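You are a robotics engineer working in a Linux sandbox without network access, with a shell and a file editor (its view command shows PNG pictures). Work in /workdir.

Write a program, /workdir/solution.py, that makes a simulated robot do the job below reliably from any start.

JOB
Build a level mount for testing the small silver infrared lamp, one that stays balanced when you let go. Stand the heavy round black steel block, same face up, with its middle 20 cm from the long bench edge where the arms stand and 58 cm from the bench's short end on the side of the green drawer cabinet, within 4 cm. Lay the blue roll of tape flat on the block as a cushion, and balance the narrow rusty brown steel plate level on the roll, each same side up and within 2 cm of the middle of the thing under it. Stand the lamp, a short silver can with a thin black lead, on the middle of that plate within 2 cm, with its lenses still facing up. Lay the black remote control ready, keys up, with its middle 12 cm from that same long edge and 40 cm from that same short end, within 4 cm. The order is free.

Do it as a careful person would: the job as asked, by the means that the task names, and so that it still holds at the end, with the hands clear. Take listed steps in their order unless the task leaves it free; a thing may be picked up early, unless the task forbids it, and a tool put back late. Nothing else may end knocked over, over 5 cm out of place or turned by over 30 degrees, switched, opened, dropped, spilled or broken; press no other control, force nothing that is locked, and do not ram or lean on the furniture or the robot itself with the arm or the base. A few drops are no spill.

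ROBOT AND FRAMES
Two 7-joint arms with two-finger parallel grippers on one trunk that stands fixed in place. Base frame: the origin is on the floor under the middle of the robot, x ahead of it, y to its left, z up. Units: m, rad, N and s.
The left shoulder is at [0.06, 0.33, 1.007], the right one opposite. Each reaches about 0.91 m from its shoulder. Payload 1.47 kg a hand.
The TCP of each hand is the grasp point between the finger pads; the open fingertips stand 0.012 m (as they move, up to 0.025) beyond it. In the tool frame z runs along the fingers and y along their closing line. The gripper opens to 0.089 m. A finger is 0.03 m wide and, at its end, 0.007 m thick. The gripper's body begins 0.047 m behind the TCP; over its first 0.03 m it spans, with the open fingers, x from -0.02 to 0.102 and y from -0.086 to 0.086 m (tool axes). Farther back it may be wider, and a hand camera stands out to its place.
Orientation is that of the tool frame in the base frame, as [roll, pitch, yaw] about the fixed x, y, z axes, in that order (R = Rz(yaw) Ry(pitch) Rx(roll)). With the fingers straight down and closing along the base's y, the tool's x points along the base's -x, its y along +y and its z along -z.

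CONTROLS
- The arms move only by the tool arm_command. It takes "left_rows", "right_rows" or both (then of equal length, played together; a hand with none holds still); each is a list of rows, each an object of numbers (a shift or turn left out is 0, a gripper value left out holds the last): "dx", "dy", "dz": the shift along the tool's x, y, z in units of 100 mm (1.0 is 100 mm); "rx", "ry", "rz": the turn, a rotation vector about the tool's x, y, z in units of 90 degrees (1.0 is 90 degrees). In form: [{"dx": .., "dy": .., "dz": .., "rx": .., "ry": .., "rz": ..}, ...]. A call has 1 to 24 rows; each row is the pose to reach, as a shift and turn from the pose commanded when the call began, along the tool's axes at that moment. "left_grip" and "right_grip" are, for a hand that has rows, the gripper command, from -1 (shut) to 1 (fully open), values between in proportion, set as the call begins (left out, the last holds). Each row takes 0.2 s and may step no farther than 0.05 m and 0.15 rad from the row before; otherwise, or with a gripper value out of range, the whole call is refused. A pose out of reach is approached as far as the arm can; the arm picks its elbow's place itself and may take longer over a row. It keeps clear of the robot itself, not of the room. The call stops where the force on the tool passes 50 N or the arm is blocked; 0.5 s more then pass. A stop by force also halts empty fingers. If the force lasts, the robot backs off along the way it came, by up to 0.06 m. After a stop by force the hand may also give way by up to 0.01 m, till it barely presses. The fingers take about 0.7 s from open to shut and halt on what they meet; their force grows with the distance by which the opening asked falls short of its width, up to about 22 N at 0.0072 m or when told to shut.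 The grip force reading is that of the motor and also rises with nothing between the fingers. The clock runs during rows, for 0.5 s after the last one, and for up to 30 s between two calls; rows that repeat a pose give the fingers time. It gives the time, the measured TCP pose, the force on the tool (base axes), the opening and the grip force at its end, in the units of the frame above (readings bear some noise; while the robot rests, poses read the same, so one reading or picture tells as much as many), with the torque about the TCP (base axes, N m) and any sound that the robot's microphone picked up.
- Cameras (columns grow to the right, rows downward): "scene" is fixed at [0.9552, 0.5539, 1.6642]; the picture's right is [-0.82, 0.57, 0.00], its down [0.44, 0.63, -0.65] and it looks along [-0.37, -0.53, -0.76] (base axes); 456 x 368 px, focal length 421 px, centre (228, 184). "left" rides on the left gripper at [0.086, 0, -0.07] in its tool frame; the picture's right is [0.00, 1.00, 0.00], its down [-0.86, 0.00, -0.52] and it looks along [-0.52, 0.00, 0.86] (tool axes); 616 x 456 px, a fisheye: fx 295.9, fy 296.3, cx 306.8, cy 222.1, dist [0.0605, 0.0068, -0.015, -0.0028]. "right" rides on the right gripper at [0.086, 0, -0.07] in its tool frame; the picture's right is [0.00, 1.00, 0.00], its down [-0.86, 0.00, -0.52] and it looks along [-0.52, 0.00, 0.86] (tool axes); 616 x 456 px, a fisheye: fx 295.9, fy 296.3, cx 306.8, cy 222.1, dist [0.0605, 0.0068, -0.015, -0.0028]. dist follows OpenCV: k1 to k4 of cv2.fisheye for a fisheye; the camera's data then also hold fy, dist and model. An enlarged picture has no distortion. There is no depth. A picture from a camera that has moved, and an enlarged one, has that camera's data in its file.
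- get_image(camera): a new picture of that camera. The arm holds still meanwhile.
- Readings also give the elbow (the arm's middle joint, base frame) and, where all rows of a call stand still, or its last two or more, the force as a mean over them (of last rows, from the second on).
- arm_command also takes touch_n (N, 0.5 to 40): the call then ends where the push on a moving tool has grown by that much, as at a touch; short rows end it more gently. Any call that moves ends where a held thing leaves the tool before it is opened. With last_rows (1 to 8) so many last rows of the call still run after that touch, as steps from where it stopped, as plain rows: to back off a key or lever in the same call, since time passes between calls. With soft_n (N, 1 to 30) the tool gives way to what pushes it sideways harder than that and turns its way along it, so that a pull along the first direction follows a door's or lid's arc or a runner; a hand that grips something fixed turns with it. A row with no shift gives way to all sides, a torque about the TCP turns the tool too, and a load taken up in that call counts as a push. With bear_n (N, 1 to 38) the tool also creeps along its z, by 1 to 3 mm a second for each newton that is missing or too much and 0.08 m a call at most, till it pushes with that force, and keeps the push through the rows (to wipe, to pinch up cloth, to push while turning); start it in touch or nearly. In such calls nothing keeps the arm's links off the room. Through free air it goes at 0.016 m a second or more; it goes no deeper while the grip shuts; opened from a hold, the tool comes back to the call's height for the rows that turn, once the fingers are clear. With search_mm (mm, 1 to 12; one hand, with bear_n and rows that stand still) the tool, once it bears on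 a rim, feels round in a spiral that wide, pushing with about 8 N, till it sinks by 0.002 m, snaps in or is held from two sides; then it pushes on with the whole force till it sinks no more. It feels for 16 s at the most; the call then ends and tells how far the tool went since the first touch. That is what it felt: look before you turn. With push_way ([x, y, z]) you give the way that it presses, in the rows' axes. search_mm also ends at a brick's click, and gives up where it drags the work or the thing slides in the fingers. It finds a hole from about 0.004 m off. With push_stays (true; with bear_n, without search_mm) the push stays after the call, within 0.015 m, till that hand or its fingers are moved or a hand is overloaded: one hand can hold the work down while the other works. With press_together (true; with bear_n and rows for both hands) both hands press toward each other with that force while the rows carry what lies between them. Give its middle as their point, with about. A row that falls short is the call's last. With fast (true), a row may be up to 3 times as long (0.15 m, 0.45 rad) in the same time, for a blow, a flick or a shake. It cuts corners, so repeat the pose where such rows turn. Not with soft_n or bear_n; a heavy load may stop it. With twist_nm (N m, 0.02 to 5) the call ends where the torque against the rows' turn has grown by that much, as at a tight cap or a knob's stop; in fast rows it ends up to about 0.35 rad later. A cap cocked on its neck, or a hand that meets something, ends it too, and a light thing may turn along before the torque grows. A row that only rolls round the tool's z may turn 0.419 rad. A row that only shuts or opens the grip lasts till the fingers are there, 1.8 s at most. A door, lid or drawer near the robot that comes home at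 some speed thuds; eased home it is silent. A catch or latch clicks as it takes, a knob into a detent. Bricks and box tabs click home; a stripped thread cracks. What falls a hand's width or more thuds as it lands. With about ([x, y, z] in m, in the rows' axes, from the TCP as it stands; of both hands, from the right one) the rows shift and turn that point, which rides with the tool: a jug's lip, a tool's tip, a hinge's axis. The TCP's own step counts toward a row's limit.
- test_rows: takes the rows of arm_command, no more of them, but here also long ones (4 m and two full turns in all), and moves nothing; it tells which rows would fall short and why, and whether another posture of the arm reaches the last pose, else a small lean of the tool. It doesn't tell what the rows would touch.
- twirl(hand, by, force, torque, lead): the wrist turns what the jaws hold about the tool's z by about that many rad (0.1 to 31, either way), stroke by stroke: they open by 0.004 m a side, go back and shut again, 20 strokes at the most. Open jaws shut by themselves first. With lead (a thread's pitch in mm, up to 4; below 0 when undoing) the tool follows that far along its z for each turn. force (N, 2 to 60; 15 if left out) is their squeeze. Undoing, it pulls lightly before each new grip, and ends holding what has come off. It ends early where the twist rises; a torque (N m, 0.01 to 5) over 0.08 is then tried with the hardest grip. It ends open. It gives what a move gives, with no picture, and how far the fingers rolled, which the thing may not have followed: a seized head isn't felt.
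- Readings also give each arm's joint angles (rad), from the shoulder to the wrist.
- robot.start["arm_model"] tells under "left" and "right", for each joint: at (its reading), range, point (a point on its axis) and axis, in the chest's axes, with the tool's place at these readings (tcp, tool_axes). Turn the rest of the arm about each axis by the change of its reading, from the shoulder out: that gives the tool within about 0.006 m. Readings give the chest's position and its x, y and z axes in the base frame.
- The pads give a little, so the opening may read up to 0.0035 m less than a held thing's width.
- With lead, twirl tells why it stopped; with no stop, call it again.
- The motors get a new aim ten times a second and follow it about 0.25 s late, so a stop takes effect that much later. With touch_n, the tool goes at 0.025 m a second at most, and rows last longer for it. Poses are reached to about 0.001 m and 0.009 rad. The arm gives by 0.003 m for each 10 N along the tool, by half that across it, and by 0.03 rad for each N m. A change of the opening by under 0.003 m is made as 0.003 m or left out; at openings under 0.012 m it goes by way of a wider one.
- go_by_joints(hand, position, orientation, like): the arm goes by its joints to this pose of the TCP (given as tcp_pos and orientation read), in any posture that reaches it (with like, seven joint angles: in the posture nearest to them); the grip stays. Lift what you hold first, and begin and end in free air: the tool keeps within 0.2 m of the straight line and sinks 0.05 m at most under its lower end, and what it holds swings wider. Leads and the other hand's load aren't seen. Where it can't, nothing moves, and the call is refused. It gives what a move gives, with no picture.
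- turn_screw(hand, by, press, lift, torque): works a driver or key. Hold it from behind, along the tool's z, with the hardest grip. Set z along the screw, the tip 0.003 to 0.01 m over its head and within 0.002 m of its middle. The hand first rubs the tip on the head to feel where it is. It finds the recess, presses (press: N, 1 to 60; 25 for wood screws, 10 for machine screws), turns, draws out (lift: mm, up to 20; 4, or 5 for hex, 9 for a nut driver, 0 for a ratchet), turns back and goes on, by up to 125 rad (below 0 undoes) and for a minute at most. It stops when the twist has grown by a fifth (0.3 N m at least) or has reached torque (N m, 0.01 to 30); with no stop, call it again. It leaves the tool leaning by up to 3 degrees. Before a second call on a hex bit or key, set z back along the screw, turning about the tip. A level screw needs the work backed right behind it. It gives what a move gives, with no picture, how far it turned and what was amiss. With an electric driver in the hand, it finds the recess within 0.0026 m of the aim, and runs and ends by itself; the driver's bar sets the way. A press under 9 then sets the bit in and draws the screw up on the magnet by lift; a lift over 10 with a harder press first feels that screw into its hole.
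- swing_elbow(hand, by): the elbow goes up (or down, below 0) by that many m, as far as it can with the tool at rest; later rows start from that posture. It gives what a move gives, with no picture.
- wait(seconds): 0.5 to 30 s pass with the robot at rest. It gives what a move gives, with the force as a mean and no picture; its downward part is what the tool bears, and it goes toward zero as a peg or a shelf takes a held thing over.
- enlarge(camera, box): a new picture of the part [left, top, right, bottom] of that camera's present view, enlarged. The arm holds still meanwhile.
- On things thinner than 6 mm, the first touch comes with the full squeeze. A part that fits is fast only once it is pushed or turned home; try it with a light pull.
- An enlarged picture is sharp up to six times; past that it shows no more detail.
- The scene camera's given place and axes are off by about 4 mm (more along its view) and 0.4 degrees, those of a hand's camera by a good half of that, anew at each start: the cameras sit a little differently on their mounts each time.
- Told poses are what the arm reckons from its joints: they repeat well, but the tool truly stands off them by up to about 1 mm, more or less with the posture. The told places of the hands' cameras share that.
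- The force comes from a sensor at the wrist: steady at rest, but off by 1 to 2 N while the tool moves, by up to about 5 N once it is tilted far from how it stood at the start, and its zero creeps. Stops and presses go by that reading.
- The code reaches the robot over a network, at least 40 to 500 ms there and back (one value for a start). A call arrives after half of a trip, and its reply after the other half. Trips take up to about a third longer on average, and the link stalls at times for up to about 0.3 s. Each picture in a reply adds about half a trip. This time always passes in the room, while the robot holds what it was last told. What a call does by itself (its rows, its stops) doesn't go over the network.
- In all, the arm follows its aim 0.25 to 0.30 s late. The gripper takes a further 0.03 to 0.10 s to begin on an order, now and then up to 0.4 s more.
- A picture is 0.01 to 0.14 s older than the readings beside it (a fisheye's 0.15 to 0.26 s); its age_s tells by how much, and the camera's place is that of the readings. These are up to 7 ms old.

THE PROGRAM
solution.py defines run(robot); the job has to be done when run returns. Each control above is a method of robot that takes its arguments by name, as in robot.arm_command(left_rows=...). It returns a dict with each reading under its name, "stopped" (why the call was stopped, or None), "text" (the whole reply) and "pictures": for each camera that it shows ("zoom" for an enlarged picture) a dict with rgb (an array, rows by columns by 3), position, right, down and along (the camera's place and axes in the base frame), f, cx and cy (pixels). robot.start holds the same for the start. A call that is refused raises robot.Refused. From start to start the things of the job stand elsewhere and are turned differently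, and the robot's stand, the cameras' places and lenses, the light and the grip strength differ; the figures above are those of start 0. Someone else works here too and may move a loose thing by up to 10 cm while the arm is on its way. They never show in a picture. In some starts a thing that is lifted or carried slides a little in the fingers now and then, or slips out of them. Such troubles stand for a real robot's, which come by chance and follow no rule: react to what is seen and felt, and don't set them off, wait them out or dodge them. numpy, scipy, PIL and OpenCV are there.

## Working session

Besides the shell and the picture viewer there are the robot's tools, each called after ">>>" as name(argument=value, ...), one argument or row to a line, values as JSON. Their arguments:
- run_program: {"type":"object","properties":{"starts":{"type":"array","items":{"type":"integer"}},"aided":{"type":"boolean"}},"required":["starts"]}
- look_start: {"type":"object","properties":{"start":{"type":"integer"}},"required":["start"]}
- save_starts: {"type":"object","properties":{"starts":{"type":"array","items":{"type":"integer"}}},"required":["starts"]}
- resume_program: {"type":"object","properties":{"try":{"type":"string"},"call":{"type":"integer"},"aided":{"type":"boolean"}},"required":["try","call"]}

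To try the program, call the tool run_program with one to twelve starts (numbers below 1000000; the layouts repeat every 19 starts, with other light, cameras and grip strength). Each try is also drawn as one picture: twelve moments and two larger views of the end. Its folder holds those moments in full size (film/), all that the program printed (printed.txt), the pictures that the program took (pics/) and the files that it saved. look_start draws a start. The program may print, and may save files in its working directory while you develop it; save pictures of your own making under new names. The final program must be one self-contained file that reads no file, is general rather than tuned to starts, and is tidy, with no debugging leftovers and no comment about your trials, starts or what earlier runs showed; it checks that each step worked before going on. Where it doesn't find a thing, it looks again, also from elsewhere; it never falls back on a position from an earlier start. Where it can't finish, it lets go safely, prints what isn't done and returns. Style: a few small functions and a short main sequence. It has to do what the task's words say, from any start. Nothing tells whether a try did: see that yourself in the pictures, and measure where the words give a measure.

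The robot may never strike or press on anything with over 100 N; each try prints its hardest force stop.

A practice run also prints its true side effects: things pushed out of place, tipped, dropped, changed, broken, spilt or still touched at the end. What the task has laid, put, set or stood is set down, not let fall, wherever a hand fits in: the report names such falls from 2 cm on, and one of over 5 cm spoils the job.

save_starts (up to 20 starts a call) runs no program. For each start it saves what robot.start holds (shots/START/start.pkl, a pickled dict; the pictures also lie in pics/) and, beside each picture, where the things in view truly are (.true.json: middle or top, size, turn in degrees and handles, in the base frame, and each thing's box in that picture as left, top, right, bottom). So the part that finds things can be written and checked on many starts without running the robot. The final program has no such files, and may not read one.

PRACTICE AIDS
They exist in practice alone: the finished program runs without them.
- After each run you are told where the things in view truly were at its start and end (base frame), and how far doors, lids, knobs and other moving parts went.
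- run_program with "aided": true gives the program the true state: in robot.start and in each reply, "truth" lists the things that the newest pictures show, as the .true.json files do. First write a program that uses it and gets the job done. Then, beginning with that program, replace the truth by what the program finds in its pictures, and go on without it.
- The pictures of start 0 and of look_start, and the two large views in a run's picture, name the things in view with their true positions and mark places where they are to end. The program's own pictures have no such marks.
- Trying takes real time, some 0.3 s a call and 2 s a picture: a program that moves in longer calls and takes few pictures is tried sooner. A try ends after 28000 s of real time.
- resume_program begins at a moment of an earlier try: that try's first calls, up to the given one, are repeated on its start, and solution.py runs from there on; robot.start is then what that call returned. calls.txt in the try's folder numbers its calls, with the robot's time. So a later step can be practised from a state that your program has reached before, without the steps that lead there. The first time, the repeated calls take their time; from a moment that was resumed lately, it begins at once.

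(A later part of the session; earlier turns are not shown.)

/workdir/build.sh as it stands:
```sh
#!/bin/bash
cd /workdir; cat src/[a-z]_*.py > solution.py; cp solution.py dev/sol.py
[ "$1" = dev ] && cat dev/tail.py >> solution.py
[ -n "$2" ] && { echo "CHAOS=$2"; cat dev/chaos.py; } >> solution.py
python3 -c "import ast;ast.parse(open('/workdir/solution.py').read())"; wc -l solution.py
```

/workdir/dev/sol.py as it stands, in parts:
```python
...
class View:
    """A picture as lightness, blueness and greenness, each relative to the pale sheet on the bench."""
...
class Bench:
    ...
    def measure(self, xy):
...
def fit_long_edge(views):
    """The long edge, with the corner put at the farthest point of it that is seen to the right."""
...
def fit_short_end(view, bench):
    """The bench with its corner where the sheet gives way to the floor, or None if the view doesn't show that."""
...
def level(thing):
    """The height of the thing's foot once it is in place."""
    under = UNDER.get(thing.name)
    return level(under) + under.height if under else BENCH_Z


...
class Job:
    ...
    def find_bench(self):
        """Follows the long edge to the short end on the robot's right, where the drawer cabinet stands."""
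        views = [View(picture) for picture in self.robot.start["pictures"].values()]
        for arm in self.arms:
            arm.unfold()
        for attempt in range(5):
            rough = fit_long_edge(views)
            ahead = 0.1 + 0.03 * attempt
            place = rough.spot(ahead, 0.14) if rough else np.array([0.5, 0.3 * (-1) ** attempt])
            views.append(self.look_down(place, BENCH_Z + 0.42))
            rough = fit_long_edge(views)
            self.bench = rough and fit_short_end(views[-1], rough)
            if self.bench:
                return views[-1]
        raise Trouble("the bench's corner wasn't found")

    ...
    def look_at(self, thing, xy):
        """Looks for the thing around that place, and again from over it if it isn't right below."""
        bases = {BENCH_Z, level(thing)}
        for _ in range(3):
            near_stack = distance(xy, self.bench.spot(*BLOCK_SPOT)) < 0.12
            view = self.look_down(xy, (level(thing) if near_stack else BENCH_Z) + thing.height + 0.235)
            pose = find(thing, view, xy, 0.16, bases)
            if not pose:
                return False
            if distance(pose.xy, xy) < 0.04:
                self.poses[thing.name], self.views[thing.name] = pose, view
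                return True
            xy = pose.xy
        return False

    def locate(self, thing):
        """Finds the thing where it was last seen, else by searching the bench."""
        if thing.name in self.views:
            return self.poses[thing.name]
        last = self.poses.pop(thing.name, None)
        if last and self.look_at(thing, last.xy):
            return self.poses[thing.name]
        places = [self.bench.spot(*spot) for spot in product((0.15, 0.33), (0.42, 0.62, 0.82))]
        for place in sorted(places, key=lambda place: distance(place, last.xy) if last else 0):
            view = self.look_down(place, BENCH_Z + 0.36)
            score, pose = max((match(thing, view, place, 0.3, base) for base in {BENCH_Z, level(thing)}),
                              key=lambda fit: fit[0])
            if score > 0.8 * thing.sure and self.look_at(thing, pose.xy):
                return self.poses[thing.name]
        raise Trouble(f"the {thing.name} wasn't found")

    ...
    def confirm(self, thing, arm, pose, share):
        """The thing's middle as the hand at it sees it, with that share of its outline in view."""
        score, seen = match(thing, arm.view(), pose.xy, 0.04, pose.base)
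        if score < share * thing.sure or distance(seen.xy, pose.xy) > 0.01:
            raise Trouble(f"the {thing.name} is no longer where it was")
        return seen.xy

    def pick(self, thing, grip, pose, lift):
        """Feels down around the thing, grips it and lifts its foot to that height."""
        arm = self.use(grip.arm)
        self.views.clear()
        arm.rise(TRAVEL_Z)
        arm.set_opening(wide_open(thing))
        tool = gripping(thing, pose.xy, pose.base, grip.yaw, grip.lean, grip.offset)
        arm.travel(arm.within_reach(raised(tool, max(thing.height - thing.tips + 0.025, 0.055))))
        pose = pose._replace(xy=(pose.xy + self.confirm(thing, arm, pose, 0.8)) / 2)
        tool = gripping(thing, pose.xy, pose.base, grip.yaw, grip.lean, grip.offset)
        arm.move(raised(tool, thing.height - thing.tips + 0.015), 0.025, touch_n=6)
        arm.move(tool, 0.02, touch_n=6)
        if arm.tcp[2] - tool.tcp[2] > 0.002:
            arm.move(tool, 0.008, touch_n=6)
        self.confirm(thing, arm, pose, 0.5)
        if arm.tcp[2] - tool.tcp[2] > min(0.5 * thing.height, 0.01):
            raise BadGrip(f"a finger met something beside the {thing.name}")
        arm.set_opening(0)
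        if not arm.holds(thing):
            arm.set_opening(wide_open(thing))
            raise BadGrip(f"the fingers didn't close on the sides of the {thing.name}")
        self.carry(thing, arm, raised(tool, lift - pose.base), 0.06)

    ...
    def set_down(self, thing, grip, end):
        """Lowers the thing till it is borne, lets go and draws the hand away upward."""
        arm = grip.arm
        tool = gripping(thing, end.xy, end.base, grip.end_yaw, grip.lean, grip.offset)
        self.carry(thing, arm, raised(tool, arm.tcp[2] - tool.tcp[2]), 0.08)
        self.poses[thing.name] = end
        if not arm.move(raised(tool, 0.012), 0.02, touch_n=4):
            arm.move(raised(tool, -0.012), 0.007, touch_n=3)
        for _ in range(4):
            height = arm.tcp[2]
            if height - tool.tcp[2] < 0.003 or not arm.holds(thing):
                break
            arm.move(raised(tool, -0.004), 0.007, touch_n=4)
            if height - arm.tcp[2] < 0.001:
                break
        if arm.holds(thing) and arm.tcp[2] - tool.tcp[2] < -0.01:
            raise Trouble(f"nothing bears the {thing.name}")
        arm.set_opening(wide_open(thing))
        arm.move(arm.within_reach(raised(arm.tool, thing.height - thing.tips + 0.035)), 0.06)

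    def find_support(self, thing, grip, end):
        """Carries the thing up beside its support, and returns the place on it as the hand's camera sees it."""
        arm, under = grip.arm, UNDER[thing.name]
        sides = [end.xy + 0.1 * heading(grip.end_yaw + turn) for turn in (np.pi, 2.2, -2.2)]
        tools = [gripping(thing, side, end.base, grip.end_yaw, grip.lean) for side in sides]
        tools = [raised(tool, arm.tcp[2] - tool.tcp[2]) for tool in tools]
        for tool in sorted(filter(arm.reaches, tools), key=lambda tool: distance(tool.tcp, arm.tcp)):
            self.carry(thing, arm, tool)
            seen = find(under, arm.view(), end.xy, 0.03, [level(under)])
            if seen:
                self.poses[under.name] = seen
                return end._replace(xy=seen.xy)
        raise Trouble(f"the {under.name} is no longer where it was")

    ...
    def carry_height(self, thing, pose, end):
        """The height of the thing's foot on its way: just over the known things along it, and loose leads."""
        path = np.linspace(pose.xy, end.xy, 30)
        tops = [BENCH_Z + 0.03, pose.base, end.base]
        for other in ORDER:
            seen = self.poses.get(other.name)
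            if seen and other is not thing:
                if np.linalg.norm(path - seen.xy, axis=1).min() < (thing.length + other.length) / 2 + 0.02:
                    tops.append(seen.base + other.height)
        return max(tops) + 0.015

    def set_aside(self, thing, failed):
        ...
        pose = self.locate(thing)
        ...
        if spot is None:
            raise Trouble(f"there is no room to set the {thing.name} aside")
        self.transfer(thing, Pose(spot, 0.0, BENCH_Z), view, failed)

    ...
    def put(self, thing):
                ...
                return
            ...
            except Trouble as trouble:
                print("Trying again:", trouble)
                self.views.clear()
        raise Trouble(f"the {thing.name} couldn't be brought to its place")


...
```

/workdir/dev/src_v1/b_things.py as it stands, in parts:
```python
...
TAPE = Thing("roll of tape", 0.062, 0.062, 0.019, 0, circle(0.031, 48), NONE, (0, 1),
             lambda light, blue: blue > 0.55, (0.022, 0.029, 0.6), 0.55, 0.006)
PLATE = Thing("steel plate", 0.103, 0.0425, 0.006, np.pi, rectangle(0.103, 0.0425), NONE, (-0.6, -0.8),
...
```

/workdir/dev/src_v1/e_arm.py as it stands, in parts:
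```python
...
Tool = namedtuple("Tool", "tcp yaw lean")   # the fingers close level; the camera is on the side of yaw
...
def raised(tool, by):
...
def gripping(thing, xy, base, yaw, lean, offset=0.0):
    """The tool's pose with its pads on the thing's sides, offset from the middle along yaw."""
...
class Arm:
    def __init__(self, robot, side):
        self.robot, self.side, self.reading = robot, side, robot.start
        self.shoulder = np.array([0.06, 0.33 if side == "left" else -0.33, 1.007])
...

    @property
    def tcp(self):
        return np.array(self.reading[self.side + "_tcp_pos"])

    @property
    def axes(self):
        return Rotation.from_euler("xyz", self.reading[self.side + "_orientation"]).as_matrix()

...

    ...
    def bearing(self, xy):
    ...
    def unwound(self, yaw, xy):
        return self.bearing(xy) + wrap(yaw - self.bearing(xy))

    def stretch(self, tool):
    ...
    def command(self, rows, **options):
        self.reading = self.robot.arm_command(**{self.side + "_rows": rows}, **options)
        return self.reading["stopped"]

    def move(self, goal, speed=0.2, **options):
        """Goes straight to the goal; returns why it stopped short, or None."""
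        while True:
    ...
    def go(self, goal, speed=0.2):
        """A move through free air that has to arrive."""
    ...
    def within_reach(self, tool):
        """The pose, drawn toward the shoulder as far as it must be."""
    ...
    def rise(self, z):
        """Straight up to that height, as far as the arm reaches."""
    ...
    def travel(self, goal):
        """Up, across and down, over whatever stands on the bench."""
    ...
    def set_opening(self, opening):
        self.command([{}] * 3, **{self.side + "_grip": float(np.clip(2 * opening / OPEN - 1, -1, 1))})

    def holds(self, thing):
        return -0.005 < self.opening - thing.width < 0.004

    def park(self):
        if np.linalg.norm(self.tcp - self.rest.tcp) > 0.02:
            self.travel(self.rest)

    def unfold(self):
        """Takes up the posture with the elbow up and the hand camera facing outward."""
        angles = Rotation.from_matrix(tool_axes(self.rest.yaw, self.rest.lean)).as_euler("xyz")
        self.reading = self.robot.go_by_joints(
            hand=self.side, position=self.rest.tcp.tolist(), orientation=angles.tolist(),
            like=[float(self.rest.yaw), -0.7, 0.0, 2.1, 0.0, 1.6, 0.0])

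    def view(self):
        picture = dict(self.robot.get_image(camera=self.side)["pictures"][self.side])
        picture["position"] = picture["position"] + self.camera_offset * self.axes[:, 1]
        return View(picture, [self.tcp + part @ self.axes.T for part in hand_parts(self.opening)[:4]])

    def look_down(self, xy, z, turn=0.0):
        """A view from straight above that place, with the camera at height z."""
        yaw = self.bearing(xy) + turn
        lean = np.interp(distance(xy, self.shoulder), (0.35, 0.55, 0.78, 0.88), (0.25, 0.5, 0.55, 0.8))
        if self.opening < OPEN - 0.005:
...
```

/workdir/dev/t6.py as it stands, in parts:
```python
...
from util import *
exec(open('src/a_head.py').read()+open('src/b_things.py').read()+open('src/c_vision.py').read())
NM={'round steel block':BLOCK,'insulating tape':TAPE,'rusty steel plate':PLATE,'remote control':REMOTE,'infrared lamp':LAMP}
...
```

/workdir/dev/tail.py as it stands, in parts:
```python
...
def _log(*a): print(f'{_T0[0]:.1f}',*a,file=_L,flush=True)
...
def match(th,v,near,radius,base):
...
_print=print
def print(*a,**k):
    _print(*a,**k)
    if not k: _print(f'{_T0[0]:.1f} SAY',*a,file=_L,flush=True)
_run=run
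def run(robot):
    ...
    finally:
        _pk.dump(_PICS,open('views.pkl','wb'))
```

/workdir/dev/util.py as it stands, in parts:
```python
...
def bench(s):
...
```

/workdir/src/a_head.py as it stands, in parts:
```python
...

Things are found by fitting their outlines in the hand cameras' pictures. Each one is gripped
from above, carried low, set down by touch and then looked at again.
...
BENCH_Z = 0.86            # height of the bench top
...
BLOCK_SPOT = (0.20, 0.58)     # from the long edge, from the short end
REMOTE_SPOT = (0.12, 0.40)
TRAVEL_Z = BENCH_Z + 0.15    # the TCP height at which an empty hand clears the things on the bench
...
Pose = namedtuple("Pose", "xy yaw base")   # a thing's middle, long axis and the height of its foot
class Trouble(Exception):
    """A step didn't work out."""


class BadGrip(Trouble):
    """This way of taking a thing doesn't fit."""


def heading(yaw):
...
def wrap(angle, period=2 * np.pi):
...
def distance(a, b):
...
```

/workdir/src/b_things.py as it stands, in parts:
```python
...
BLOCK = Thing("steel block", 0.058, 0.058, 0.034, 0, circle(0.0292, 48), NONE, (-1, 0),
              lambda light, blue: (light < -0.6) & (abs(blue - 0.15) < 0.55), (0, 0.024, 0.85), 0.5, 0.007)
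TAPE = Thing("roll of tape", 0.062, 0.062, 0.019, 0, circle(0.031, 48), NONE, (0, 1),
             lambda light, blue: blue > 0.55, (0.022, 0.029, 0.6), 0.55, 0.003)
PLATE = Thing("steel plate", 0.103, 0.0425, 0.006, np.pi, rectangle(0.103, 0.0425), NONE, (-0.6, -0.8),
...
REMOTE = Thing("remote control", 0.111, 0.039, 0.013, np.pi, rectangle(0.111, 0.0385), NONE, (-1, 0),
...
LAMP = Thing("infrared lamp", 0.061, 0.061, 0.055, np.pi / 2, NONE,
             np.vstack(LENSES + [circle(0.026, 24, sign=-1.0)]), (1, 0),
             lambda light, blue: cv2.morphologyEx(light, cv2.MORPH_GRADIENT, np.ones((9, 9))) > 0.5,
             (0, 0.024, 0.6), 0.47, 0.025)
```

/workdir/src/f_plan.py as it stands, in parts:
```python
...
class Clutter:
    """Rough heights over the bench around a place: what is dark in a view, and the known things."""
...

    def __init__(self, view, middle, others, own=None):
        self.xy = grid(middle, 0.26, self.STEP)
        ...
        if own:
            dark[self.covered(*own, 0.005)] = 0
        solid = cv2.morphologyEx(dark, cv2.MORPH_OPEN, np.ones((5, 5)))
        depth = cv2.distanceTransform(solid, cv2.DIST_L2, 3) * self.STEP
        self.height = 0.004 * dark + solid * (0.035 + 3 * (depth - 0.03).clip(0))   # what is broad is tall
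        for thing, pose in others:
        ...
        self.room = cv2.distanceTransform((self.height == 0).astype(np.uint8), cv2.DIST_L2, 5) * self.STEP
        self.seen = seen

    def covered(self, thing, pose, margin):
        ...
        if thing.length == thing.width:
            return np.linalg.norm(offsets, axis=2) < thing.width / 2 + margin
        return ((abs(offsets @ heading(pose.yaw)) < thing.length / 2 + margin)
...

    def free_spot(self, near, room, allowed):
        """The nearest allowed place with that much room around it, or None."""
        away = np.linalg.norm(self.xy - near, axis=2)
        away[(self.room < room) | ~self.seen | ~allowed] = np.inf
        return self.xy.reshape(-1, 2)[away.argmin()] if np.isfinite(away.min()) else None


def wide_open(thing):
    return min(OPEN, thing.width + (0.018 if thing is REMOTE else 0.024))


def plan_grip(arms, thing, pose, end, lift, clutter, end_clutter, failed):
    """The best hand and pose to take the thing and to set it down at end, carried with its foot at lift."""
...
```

```bash
cd /workdir && python3 - <<'E'
def sub(path,a,b):
    s=open(path).read(); assert s.count(a)==1,(path,a,s.count(a)); open(path,'w').write(s.replace(a,b))
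sub('src/a_head.py','''    """A step didn't work out."""


class BadGrip(Trouble):
    """This way of taking a thing doesn't fit."""
''','''    """Something didn't work out, but may at another attempt."""


class BadGrip(Trouble):
    """This way of taking a thing doesn't fit."""


class Slip(Trouble):
    """The thing has left the fingers."""


class GaveUp(Exception):
    """No attempt is left."""
''')
sub('src/b_things.py','0.55, 0.003)','0.55, 0.006)')
sub('src/b_things.py','0.5, 0.007)','0.5, 0.009)')
sub('src/e_arm.py','''        self.reading = self.robot.arm_command(**{self.side + "_rows": rows}, **options)
        return''','''        try:
            self.reading = self.robot.arm_command(**{self.side + "_rows": rows}, **options)
        except self.robot.Refused as refusal:
            raise Trouble(f"a move was refused ({refusal})") from refusal
        return''')
sub('src/e_arm.py','''        self.reading = self.robot.go_by_joints(
            hand=self.side, position=self.rest.tcp.tolist(), orientation=angles.tolist(),
            like=[float(self.rest.yaw), -0.7, 0.0, 2.1, 0.0, 1.6, 0.0])
''','''        try:
            self.reading = self.robot.go_by_joints(
                hand=self.side, position=self.rest.tcp.tolist(), orientation=angles.tolist(),
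                like=[float(self.rest.yaw), -0.7, 0.0, 2.1, 0.0, 1.6, 0.0])
        except self.robot.Refused:
            self.go(self.rest)
''')
sub('src/e_arm.py','''-1, 1))})

    def holds(self, thing):
        return -0.005 < self.opening - thing.width < 0.004

    def park(self):
''','''-1, 1))})
        self.shut = opening == 0

    def holds(self, thing):
        return self.shut and -0.005 < self.opening - thing.width < 0.004

    def let_go(self):
        """Lowers whatever the fingers still hold till it is borne, and opens them."""
        if self.shut and self.opening > 0.005:
            self.move(raised(self.tool, BENCH_Z - self.tcp[2]), 0.02, touch_n=3)
            self.set_opening(self.opening + 0.02)

    def park(self):
        self.let_go()
''')
sub('src/e_arm.py','self.robot, self.side, self.reading = robot, side, robot.start','self.robot, self.side, self.reading, self.shut = robot, side, robot.start, False')
sub('src/f_plan.py','self.height = 0.004 * dark + solid * (0.035 + 3 * (depth - 0.03).clip(0))   # what is broad is tall',
 'self.height = 0.016 * dark + solid * (0.023 + 3 * (depth - 0.03).clip(0))   # what is broad is tall')
s=open('src/f_plan.py').read()
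a=s.index('    def free_spot'); b=s.index('def wide_open')
s=s[:a]+'''    def free_spot(self, near, room, allowed):
        """An allowed place close to near that has that much room, or the most there is; and the room it has."""
        cost = np.linalg.norm(self.xy - near, axis=2) + 10 * (room - self.room).clip(0) + 10 * ~(allowed & self.seen)
        cell = np.unravel_index(cost.argmin(), cost.shape)
        return Pose(self.xy[cell], 0.0, BENCH_Z), self.room[cell]

    def away_from(self, xy):
        return np.linalg.norm(self.xy - xy, axis=2)


'''+s[b:]
s=s.replace('cost = np.linalg.norm(self.xy - near, axis=2) + 10','cost = self.away_from(near) + 10').replace('return np.linalg.norm(offsets, axis=2) < thing.width / 2 + margin','return self.away_from(pose.xy) < thing.width / 2 + margin')
open('src/f_plan.py','w').write(s)
E
cat > src/g_job.py <<'E'
# ---------------------------------------------------------------- keeping track of the things

STACK = [BLOCK, TAPE, PLATE, LAMP]
UNDER = {upper.name: lower for lower, upper in zip(STACK, STACK[1:])}
SPOTS = {BLOCK.name: BLOCK_SPOT, REMOTE.name: REMOTE_SPOT}
ORDER = [BLOCK, TAPE, PLATE, REMOTE, LAMP]


def level(thing):
    """The height of the thing's foot once it is in place."""
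    under = UNDER.get(thing.name)
    return level(under) + under.height if under else BENCH_Z


def find(thing, views, near, radius, bases, strictness=1.0):
    """The thing's pose, in the best of these views and at the likeliest of these heights, or None."""
    fits = [match(thing, view, near, radius, base) for view in views for base in bases]
    score, pose = max(fits, key=lambda fit: fit[0])
    return pose if score > strictness * thing.sure else None


class Workplace:
    """The two arms, the bench and what has been seen on it."""

    def __init__(self, robot):
        self.robot = robot
        self.arms = [Arm(robot, "left"), Arm(robot, "right")]
        self.bench = None
        self.poses = {}      # where each thing was last seen
        self.views = {}      # the view from above of each thing seen since anything was last touched

    def use(self, arm):
        for other in self.arms:
            if other is not arm:
                other.park()
        return arm

    def look_down(self, xy, height):
        arm = min(self.arms, key=lambda arm: distance(xy, arm.shoulder) + 0.08 * arm.parked)
        return self.use(arm).look_down(xy, BENCH_Z + height)

    def find_bench(self):
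        """Follows the long edge to the short end on the robot's right, where the drawer cabinet stands."""
        views = [View(picture) for picture in self.robot.start["pictures"].values()]
        for attempt in range(5):
            rough = fit_long_edge(views)
            place = rough.spot(0.1 + 0.03 * attempt, 0.14) if rough else np.array([0.5, 0.3 * (-1) ** attempt])
            views.append(self.look_down(place, 0.42))
            rough = fit_long_edge(views)
            self.bench = rough and fit_short_end(views[-1], rough)
            if self.bench:
                return views[-1]
        raise GaveUp("the bench's corner wasn't found")

    def survey(self):
        """Finds the bench, looks over its middle, refines its long edge and notes the things seen."""
        for arm in self.arms:
            arm.unfold()
        end_view = self.find_bench()
        views = [self.look_down(self.bench.spot(0.2, along), 0.38) for along in (0.45, 0.75)]
        rough = fit_long_edge(views + [end_view])
        self.bench = rough and fit_short_end(end_view, rough) or self.bench
        for thing in ORDER:
            self.note(thing, find(thing, views, self.bench.spot(0.25, 0.6), 0.36, [BENCH_Z], 0.8))

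    def note(self, thing, pose):
        if pose:
            self.poses[thing.name] = pose

    def look_at(self, thing, xy):
        """Looks for the thing around that place, and again from over it if it isn't right below."""
        for _ in range(3):
            near_stack = distance(xy, self.bench.spot(*BLOCK_SPOT)) < 0.12
            view = self.look_down(xy, near_stack * (level(thing) - BENCH_Z) + thing.height + 0.235)
            pose = find(thing, [view], xy, 0.16, {BENCH_Z, level(thing)})
            if not pose:
                return False
            if distance(pose.xy, xy) < 0.04:
                self.poses[thing.name], self.views[thing.name] = pose, view
                return True
            xy = pose.xy
        return False

    def locate(self, thing):
        """Finds the thing where it was last seen, else by searching the bench."""
        last = self.poses.get(thing.name)
        if thing.name in self.views or (last and self.look_at(thing, last.xy)):
            return self.poses[thing.name]
        self.note(thing, last and last._replace(base=BENCH_Z))
        places = [self.bench.spot(*spot) for spot in product((0.15, 0.33), (0.42, 0.62, 0.82))]
        for place in sorted(places, key=lambda place: distance(place, last.xy) if last else 0):
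            pose = find(thing, [self.look_down(place, 0.36)], place, 0.3, {BENCH_Z, level(thing)}, 0.8)
            if pose and self.look_at(thing, pose.xy):
                return self.poses[thing.name]
        raise Trouble(f"the {thing.name} wasn't found")

    def apart(self, thing, other):
        """The distance between the middles of two things as they were last seen."""
        if thing.name not in self.poses or other.name not in self.poses:
            return np.inf
        return distance(self.poses[thing.name].xy, self.poses[other.name].xy)

    def in_place(self, thing, within=0.016):
        """Whether the thing was last seen that close to the middle of its support, or on its spot."""
        pose, under = self.poses.get(thing.name), UNDER.get(thing.name)
        if not pose or pose.base != level(thing):
            return False
        if under:
            return self.apart(thing, under) < within and self.in_place(under)
        return distance(pose.xy, self.bench.spot(*SPOTS[thing.name])) < 0.028

    def others(self, thing):
        return [(other, self.poses[other.name]) for other in ORDER if other is not thing and other.name in self.poses]

    def clutter(self, view, middle, thing):
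        return Clutter(view, middle, self.others(thing), (thing, self.poses[thing.name]))


# ---------------------------------------------------------------- moving a thing

def confirm(thing, arm, pose):
    """The thing's middle as the hand at it sees it."""
    seen = find(thing, [arm.view()], pose.xy, 0.04, [pose.base], 0.8)
    if not seen or distance(seen.xy, pose.xy) > 0.013:
        raise Trouble(f"the {thing.name} is no longer where it was")
    return seen.xy


def take(thing, grip, pose):
    """Feels down around the thing and grips it."""
    arm = grip.arm
    arm.rise(TRAVEL_Z)
    arm.set_opening(wide_open(thing))
    tool = gripping(thing, pose.xy, pose.base, grip.yaw, grip.lean, grip.offset)
    arm.travel(arm.within_reach(raised(tool, max(thing.height - thing.tips + 0.025, 0.055))))
    pose = pose._replace(xy=(pose.xy + confirm(thing, arm, pose)) / 2)
    tool = gripping(thing, pose.xy, pose.base, grip.yaw, grip.lean, grip.offset)
    arm.move(raised(tool, thing.height - thing.tips + 0.015), 0.025, touch_n=6)
    arm.move(tool, 0.02, touch_n=6)
    if arm.tcp[2] - tool.tcp[2] > 0.002:
        arm.move(tool, 0.008, touch_n=6)
    confirm(thing, arm, pose)
    if arm.tcp[2] - tool.tcp[2] > min(0.4 * thing.height, 0.01):
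        raise BadGrip(f"a finger met something beside the {thing.name}")
    arm.set_opening(0)
    if not arm.holds(thing):
        arm.set_opening(wide_open(thing))
        raise BadGrip(f"the fingers didn't close on the sides of the {thing.name}")
    return tool


def carry(thing, arm, goal, speed=0.1):
    stopped = arm.move(goal, speed)
    if not arm.holds(thing):
        raise Slip(f"the {thing.name} slipped out of the fingers")
    if stopped:
        raise Trouble(f"carrying the {thing.name} was stopped ({stopped})")


def set_down(thing, grip, end):
    """Carries the thing over end, lowers it till it is borne, lets go and draws the hand away upward."""
    arm = grip.arm
    tool = gripping(thing, end.xy, end.base, grip.end_yaw, grip.lean, grip.offset)
    carry(thing, arm, raised(tool, arm.tcp[2] - tool.tcp[2]), 0.08)
    if not arm.move(raised(tool, min(0.012, arm.tcp[2] - tool.tcp[2])), 0.02, touch_n=4):
        arm.move(raised(tool, -0.012), 0.007, touch_n=3)
    for _ in range(4):
        height = arm.tcp[2]
        if height - tool.tcp[2] < 0.003 or not arm.holds(thing):
            break
        arm.move(raised(tool, -0.004), 0.007, touch_n=4)
        if height - arm.tcp[2] < 0.001:
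            break
    if arm.holds(thing) and arm.tcp[2] - tool.tcp[2] < -0.01:
        raise Trouble(f"nothing bears the {thing.name}")
    arm.set_opening(wide_open(thing))
    arm.move(arm.within_reach(raised(arm.tool, thing.height - thing.tips + 0.035)), 0.06)


def find_support(thing, grip, end):
    """Carries the thing up beside its support, and returns the support's pose as the hand's camera sees it."""
    arm, under = grip.arm, UNDER[thing.name]
    side = np.sign(heading(grip.end_yaw + np.pi / 2) @ (arm.tcp[:2] - end.xy))
    for turn in (1.95 * side, np.pi, -1.95 * side):
        tool = gripping(thing, end.xy + 0.1 * heading(grip.end_yaw + turn), end.base, grip.end_yaw, grip.lean)
        carry(thing, arm, arm.within_reach(raised(tool, arm.tcp[2] - tool.tcp[2])))
        seen = find(under, [arm.view()], end.xy, 0.03, [level(under)])
        if seen:
            return seen
    raise Trouble(f"the {under.name} is no longer where it was")


def carry_height(work, thing, end):
    """The height of the thing's foot on its way: just over the known things along it, and loose leads."""
    pose = work.poses[thing.name]
    path = np.linspace(pose.xy, end.xy, 30)
    tops = [seen.base + other.height for other, seen in work.others(thing)
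            if np.linalg.norm(path - seen.xy, axis=1).min() < (thing.length + other.length) / 2 + 0.02]
    return max(BENCH_Z + 0.03, pose.base, end.base, *tops) + 0.015


def transfer(work, thing, end, end_view, bad_grips, lift=None):
    """Takes the thing to end with its foot at the height lift. After trouble on the way it is put back."""
    pose = work.locate(thing)
    lift = lift or carry_height(work, thing, end)
    grip = plan_grip(work.arms, thing, pose, end, lift, work.clutter(work.views[thing.name], pose.xy, thing),
                     work.clutter(end_view, end.xy, thing), bad_grips)
    if end.base > BENCH_Z and abs(grip.offset) > 0.02:      # held by its end it may droop
        return set_aside(work, thing, bad_grips)
    arm = work.use(grip.arm)
    work.views.clear()
    try:
        lifted = raised(take(thing, grip, pose), lift - pose.base)
        carry(thing, arm, lifted, 0.06)
        if end.base > pose.base:
            support = find_support(thing, grip, end)
            work.note(UNDER[thing.name], support)
            end = end._replace(xy=support.xy)
        set_down(thing, grip, end)
        work.note(thing, end)
    except Trouble as trouble:
        if isinstance(trouble, BadGrip):
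            bad_grips.append(grip)
        elif isinstance(trouble, Slip):
            work.note(thing, Pose(arm.tcp[:2], 0.0, BENCH_Z))
        elif arm.holds(thing):
            arm.rise(lifted.tcp[2])
            set_down(thing, grip._replace(end_yaw=grip.yaw), pose)
        raise


def set_aside(work, thing, bad_grips):
    """Moves the thing to a free part of the bench, away from the block's spot."""
    pose, middle = work.locate(thing), work.bench.spot(0.2, 0.5)
    view = work.look_down(middle, 0.36)
    clutter = work.clutter(view, middle, thing)
    across, along = work.bench.measure(clutter.xy)
    allowed = (across > 0.06) & (across < 0.3) & (along > 0.36)
    allowed &= (clutter.away_from(work.bench.spot(*BLOCK_SPOT)) > 0.12) & (clutter.away_from(pose.xy) > 0.04)
    end, room = clutter.free_spot(pose.xy, thing.length / 2 + 0.03, allowed)
    if room < thing.width / 2 + 0.005:
        raise Trouble(f"there is no room to set the {thing.name} aside")
    transfer(work, thing, end, view, bad_grips)


# ---------------------------------------------------------------- the job

def clear_spot(work, thing):
    """A free place for the thing close to its spot, and the view of it. Things of the job are moved off it."""
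    spot = work.bench.spot(*SPOTS[thing.name])
    while True:
        view = work.look_down(spot, 0.3)
        for other in ORDER[1:]:
            work.note(other, other is not thing and find(other, [view], spot, 0.12, [BENCH_Z]))
        clutter = work.clutter(view, spot, thing)
        end, room = clutter.free_spot(spot, thing.length / 2 + 0.012, clutter.away_from(spot) < 0.02)
        in_way = [other for other, seen in work.others(thing) if other is not BLOCK and seen.base == BENCH_Z
                  and clutter.covered(other, seen, thing.length / 2 + 0.004)[clutter.away_from(end.xy) < 0.001].any()]
        if not in_way:
            return end, view
        set_aside(work, in_way[0], [])


def free_leaning(work):
    """Slides the block out from under whatever has fallen against it, which then comes to lie flat."""
    if work.look_at(TAPE, work.poses[BLOCK.name].xy) and work.in_place(TAPE, 0.025):
        set_aside(work, TAPE, [])
    pose = work.locate(BLOCK)
    view = work.views[BLOCK.name]
    for thing in (TAPE, PLATE):
        work.note(thing, find(thing, [view], pose.xy, 0.09, [BENCH_Z + 0.02], 0.4))
    clutter = work.clutter(view, pose.xy, BLOCK)
    end, _ = clutter.free_spot(pose.xy, 0.08, abs(clutter.away_from(pose.xy) - 0.07) < 0.005)
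    transfer(work, BLOCK, end, view, [], lift=BENCH_Z + 0.003)


def bring(work, thing, bad_grips):
    """One go at bringing the thing to its place, once what bears it is in place."""
    under = UNDER.get(thing.name)
    if not under:
        transfer(work, thing, *clear_spot(work, thing), bad_grips)
    elif work.poses[thing.name].base == BENCH_Z:
        put(work, under)
        transfer(work, thing, Pose(work.poses[under.name].xy, 0.0, level(thing)), work.views[under.name], bad_grips)
    elif work.in_place(thing, 0.03):
        transfer(work, thing, Pose(work.poses[under.name].xy, 0.0, level(thing)), work.views[thing.name], bad_grips)
    else:
        set_aside(work, thing, bad_grips)


def put(work, thing):
    """Goes on till the thing is seen in its place."""
    bad_grips, setbacks = [], 0
    for attempt in range(12):
        try:
            if setbacks in (2, 5) and (thing is TAPE or thing is PLATE) and work.apart(thing, BLOCK) < 0.09:
                setbacks += 1
                free_leaning(work)
            work.locate(thing)
            if work.in_place(thing, 0.009 if attempt < 4 else 0.016):
                return
            bring(work, thing, bad_grips)
        except Trouble as trouble:
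            setbacks += not isinstance(trouble, Slip)
            recover(work, trouble)
    raise GaveUp(f"the {thing.name} couldn't be brought to its place")


def take_off_lead(work, thing):
    """Sets a light thing aside if it lies on a lead, which would toss it when something else is lifted off."""
    bad_grips = []
    for _ in range(4):
        try:
            pose = work.locate(thing)
            clutter = work.clutter(work.views[thing.name], pose.xy, thing)
            if not clutter.leads[clutter.covered(thing, pose, 0.012)].any():
                return
            set_aside(work, thing, bad_grips)
        except Trouble as trouble:
            recover(work, trouble)


def recover(work, trouble):
    print("Trying again:", trouble)
    work.views.clear()
    for arm in work.arms:
        arm.let_go()


def done(step, *arguments):
    """Runs a step and tells whether it came to its end."""
    try:
        step(*arguments)
    except (Trouble, GaveUp) as reason:
        print("Giving up a step:", reason)
        return False
    return True


def run(robot):
    work = Workplace(robot)
    if done(work.survey):
        done(take_off_lead, work, TAPE)
        for thing in ORDER + [REMOTE]:      # the remote is looked at once more at the end
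            if thing.name not in UNDER or work.in_place(UNDER[thing.name]):
                done(put, work, thing)
    for arm in work.arms:
        done(arm.park)
    missing = [thing.name for thing in ORDER if not work.in_place(thing)]
    print("Not in place: " + ", ".join(missing) if missing else "Everything is in place.")
E
python3 - <<'E'
def sub(path,a,b):
    s=open(path).read(); assert s.count(a)==1,(path,a,s.count(a)); open(path,'w').write(s.replace(a,b))
P='/workdir/src/'
sub(P+'e_arm.py','''        if np.linalg.norm(self.tcp - self.rest.tcp) > 0.02:
            self.travel''','''        if not self.parked:
            self.travel''')
sub(P+'e_arm.py','''    @property
    def tool(self):''','''    @property
    def parked(self):
        return np.linalg.norm(self.tcp - self.rest.tcp) < 0.02

    @property
    def tool(self):''')
sub(P+'e_arm.py','def look_down(self, xy, z, turn=0.0):','def look_down(self, xy, z):')
sub(P+'e_arm.py','self.bearing(xy) + turn\n','self.bearing(xy)\n')
sub(P+'f_plan.py','''    def __init__(self, view, middle, others, own=None):''','''    def __init__(self, view, middle, others, own):''')
sub(P+'f_plan.py','''        if own:
            dark[self.covered(*own, 0.005)] = 0
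''','''        dark[self.covered(*own, 0.005)] = 0
''')
sub(P+'f_plan.py','''        self.seen = seen
''','''        self.seen, self.leads = seen, thin & (dark > solid)
''')
E
cat > dev/chaos.py <<'E'

# ---- practice only: staged drops beside the stack, to exercise the recovery
_todo={n:1 for n in CHAOS}; _W=[]
_wi=Workplace.__init__
def _winit(s,r): _wi(s,r); _W.append(s)
Workplace.__init__=_winit
_carry=carry
def carry(thing,arm,goal,speed=0.1):
    if _todo.get(thing.name) and speed==0.08 and distance(goal.tcp,arm.tcp)>0.07 and distance(goal.tcp,_W[0].bench.spot(*BLOCK_SPOT))<0.04:
        _rng=np.random.default_rng(int(abs(arm.tcp[0]*1e6)))
        _todo[thing.name]-=1
        d=_rng.uniform(*CHAOS[thing.name]); t=arm.tool; sh=1-d/distance(goal.tcp,arm.tcp)
        mid=Tool(*(a+sh*(b-a) for a,b in zip(t,goal)))
        arm.move(mid,speed); arm.set_opening(thing.width+0.006); arm.set_opening(0)
        _log('CHAOS',thing.name,round(d,3),'dir-yaw',round(np.degrees(wrap(np.arctan2(*(goal.tcp-t.tcp)[1::-1])-goal.yaw))))
        goal=arm.tool
    return _carry(thing,arm,goal,speed)
E
python3 - <<'E'
p='/workdir/dev/tail.py'; s=open(p).read()
s=s.replace("""    _print(*a,**k)
    if not k: _print(""","""    if k or not str(a[0]).startswith('Trying'): _print(*a,**k)
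    if not k: _print(""").replace("""        _pk.dump(_PICS""","""        _print('tilts',[t['tilt'] for t in _TR.values()])
        _pk.dump(_PICS""")
open(p,'w').write(s)
E
./build.sh dev; cat > dev/t10.py <<'E'
import sys,pickle,numpy as np,glob
sys.path.insert(0,'dev'); import sol as S
for d,ns in (('runs/008_start8',range(22,32)),('runs/008_start10',range(22,30))):
    V=pickle.load(open(d+'/views.pkl','rb'))
    for n in ns:
        if n>=len(V): break
        p,parts,tr=V[n]; c=np.array(tr['round steel block']['centre'][:2]); v=S.View(p,parts)
        if S.distance(p['position'],c)>0.07: continue
        o=[]
        for th,k,b in ((S.BLOCK,'round steel block',0),(S.TAPE,'insulating tape',0),(S.TAPE,'insulating tape',.02),(S.TAPE,'insulating tape',.034),(S.PLATE,'rusty steel plate',.02)):
            sc,po=S.match(th,v,c,0.09,.86+b); o.append((round(sc,2),po and np.round(1000*(po.xy-tr[k]['centre'][:2])).tolist()))
        print(d[-7:],n,o)
# lead test and survey radius on earlier tries
for d in sorted(glob.glob('runs/00[678]_*'))+sorted(glob.glob('runs/015*')):
    V=pickle.load(open(d+'/views.pkl','rb')); o=[]
    for n,(p,parts,tr) in enumerate(V[:16]):
        t=tr.get('insulating tape')
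        if t and n>7 and S.distance(p['position'],t['centre'])<0.045 and p['position'][2]>1.08 and t['centre'][2]<.885:
            po=S.Pose(np.array(t['centre'][:2]),0,.86); cl=S.Clutter(S.View(p,parts),po.xy,[],(S.TAPE,po))
            o.append((t['tilt'],int(cl.leads[cl.covered(S.TAPE,po,.012)].sum())))
    print(d[5:],o,end='; ')
E
python3 dev/t10.py
```

```text
902 solution.py
_start8 23 [(0.49, [-1.0, 1.0]), (0.46, [-3.0, 11.0]), (0.43, [-3.0, 5.0]), (0.0, None), (0.53, [-1.0, 6.0])]
_start8 24 [(0.63, [-1.0, -2.0]), (0.79, [1.0, -3.0]), (0.75, [-2.0, -3.0]), (0.64, [-4.0, -2.0]), (0.45, [-2.0, 11.0])]
_start8 26 [(0.52, [-1.0, 1.0]), (0.48, [-3.0, 9.0]), (0.45, [-2.0, 5.0]), (0.0, None), (0.52, [-1.0, 7.0])]
_start8 28 [(0.53, [-1.0, -1.0]), (0.49, [-2.0, 8.0]), (0.45, [-2.0, 5.0]), (0.0, None), (0.52, [-1.0, 6.0])]
start10 22 [(0.72, [2.0, -3.0]), (0.44, [11.0, -1.0]), (0.42, [8.0, -1.0]), (0.0, None), (0.62, [-1.0, 0.0])]
start10 23 [(0.48, [2.0, -3.0]), (0.53, [4.0, -2.0]), (0.48, [5.0, -3.0]), (0.0, None), (0.66, [1.0, 1.0])]
start10 24 [(0.6, [3.0, -3.0]), (0.49, [13.0, -5.0]), (0.45, [8.0, -2.0]), (0.0, None), (0.66, [1.0, 1.0])]
start10 25 [(0.39, [1.0, -3.0]), (0.76, [-1.0, -3.0]), (0.67, [1.0, -3.0]), (0.53, [4.0, -3.0]), (0.58, [5.0, 2.0])]
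start10 26 [(0.53, [2.0, -3.0]), (0.51, [5.0, -2.0]), (0.48, [4.0, -2.0]), (0.0, None), (0.61, [1.0, 1.0])]
start10 28 [(0.4, [2.0, -4.0]), (0.71, [1.0, -4.0]), (0.62, [2.0, -3.0]), (0.52, [4.0, -2.0]), (0.6, [9.0, -3.0])]
start10 29 [(0.56, [2.0, -3.0]), (0.51, [5.0, -2.0]), (0.48, [4.0, -2.0]), (0.0, None), (0.63, [1.0, 1.0])]
006_start0 [(5, 28)]; 006_start1 [(6, 31)]; 006_start6 [(5, 53), (5, 60)]; 007_start11 [(6, 12)]; 007_start15 [(5, 18)]; 007_start18 [(4, 36)]; 007_start2 [(4, 30)]; 007_start3 [(7, 12)]; 007_start4 [(5, 29)]; 007_start7 [(5, 9), (7, 12)]; 007_start9 [(0, 18)]; 008_start10 [(7, 9)]; 008_start12 [(175, 25)]; 008_start13 [(4, 39)]; 008_start14 [(9, 9)]; 008_start16 [(7, 28)]; 008_start8 [(9, 33)]; 015_start0 [(5, 9), (0, 0)]; 015_start12 [(5, 13), (0, 17)]; 015_start16 [(7, 24), (0, 6)]; 
```

```bash
cd /workdir && cat build.sh && wc -l src/* && cat src/a_head.py src/b_things.py
```

```text
#!/bin/bash
cd /workdir; cat src/[a-z]_*.py > solution.py; cp solution.py dev/sol.py
[ "$1" = dev ] && cat dev/tail.py >> solution.py
[ -n "$2" ] && { echo "CHAOS=$2"; cat dev/chaos.py; } >> solution.py
python3 -c "import ast;ast.parse(open('/workdir/solution.py').read())"; wc -l solution.py
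   52 src/a_head.py
   39 src/b_things.py
   81 src/c_vision.py
   70 src/d_bench.py
  177 src/e_arm.py
   81 src/f_plan.py
  350 src/g_job.py
  850 total
"""Builds a level mount (block, tape, plate), stands the lamp on it and lays the remote ready.

Things are found by fitting their outlines in the hand cameras' pictures. Each one is gripped
from above, carried low, set down by touch and then looked at again.
"""
from collections import namedtuple
from itertools import product

import cv2
import numpy as np
from scipy.spatial.transform import Rotation

BENCH_Z = 0.86            # height of the bench top
TRIM = 0.017              # width of the teal strip along the bench's long edge
BLOCK_SPOT = (0.20, 0.58)     # from the long edge, from the short end
REMOTE_SPOT = (0.12, 0.40)
TRAVEL_Z = BENCH_Z + 0.15    # the TCP height at which an empty hand clears the things on the bench
OPEN = 0.089              # widest opening of the gripper
CAMERA = np.array([0.086, 0.0, -0.07])    # the hand camera in the tool frame
UP = np.array([0.0, 0.0, 1.0])

Pose = namedtuple("Pose", "xy yaw base")   # a thing's middle, long axis and the height of its foot


class Trouble(Exception):
    """Something didn't work out, but may at another attempt."""


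class BadGrip(Trouble):
    """This way of taking a thing doesn't fit."""


class Slip(Trouble):
    """The thing has left the fingers."""


class GaveUp(Exception):
    """No attempt is left."""


def heading(yaw):
    return np.array([np.cos(yaw), np.sin(yaw)])


def wrap(angle, period=2 * np.pi):
    return (angle + period / 2) % period - period / 2


def distance(a, b):
    return float(np.linalg.norm(np.subtract(a[:2], b[:2])))


# ---------------------------------------------------------------- the things

def circle(radius, count, middle=(0.0, 0.0), sign=1.0):
    """Outline points as rows of x, y and the outward normal (inward with sign -1)."""
    normals = heading(np.arange(count) * 2 * np.pi / count).T
    return np.hstack([np.add(middle, radius * normals), sign * normals])


def rectangle(length, width):
    sides = [(t * length, s * width / 2, 0, s) for s in (-1, 1) for t in np.linspace(-0.45, 0.45, 16)]
    ends = [(s * length / 2, t * width, s, 0) for s in (-1, 1) for t in np.linspace(-0.38, 0.38, 8)]
    return np.array(sides + ends)


# length, width, height: its size; the width is what the fingers span
# period:  the turn after which it looks the same (0 for a round thing)
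# walls, marks: outline points of its silhouette, and of what is seen on its top face
# tone:    weights of lightness and blueness under which it stands out at those points
# colour, patch: a test of lightness and blueness, and the ring (radii, share) that has to pass it
# sure:    the fit that counts as having found it
# tips:    how high above its foot the fingertips take it
Thing = namedtuple("Thing", "name length width height period walls marks tone colour patch sure tips")
NONE = np.zeros((0, 4))
LENSES = [circle(0.0088, 12, middle) for middle in product((-0.0113, 0.0113), repeat=2)]

BLOCK = Thing("steel block", 0.058, 0.058, 0.034, 0, circle(0.0292, 48), NONE, (-1, 0),
              lambda light, blue: (light < -0.6) & (abs(blue - 0.15) < 0.55), (0, 0.024, 0.85), 0.5, 0.009)
TAPE = Thing("roll of tape", 0.062, 0.062, 0.019, 0, circle(0.031, 48), NONE, (0, 1),
             lambda light, blue: blue > 0.55, (0.022, 0.029, 0.6), 0.55, 0.006)
PLATE = Thing("steel plate", 0.103, 0.0425, 0.006, np.pi, rectangle(0.103, 0.0425), NONE, (-0.6, -0.8),
              lambda light, blue: (light < -0.3) & (blue < -0.3), (0.008, 0.019, 0.6), 0.55, 0.0)
REMOTE = Thing("remote control", 0.111, 0.039, 0.013, np.pi, rectangle(0.111, 0.0385), NONE, (-1, 0),
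               lambda light, blue: blue > 0.55, (0, 0.013, 0.35), 0.55, 0.001)
LAMP = Thing("infrared lamp", 0.061, 0.061, 0.055, np.pi / 2, NONE,
             np.vstack(LENSES + [circle(0.026, 24, sign=-1.0)]), (1, 0),
             lambda light, blue: cv2.morphologyEx(light, cv2.MORPH_GRADIENT, np.ones((9, 9))) > 0.5,
             (0, 0.024, 0.6), 0.47, 0.025)
```

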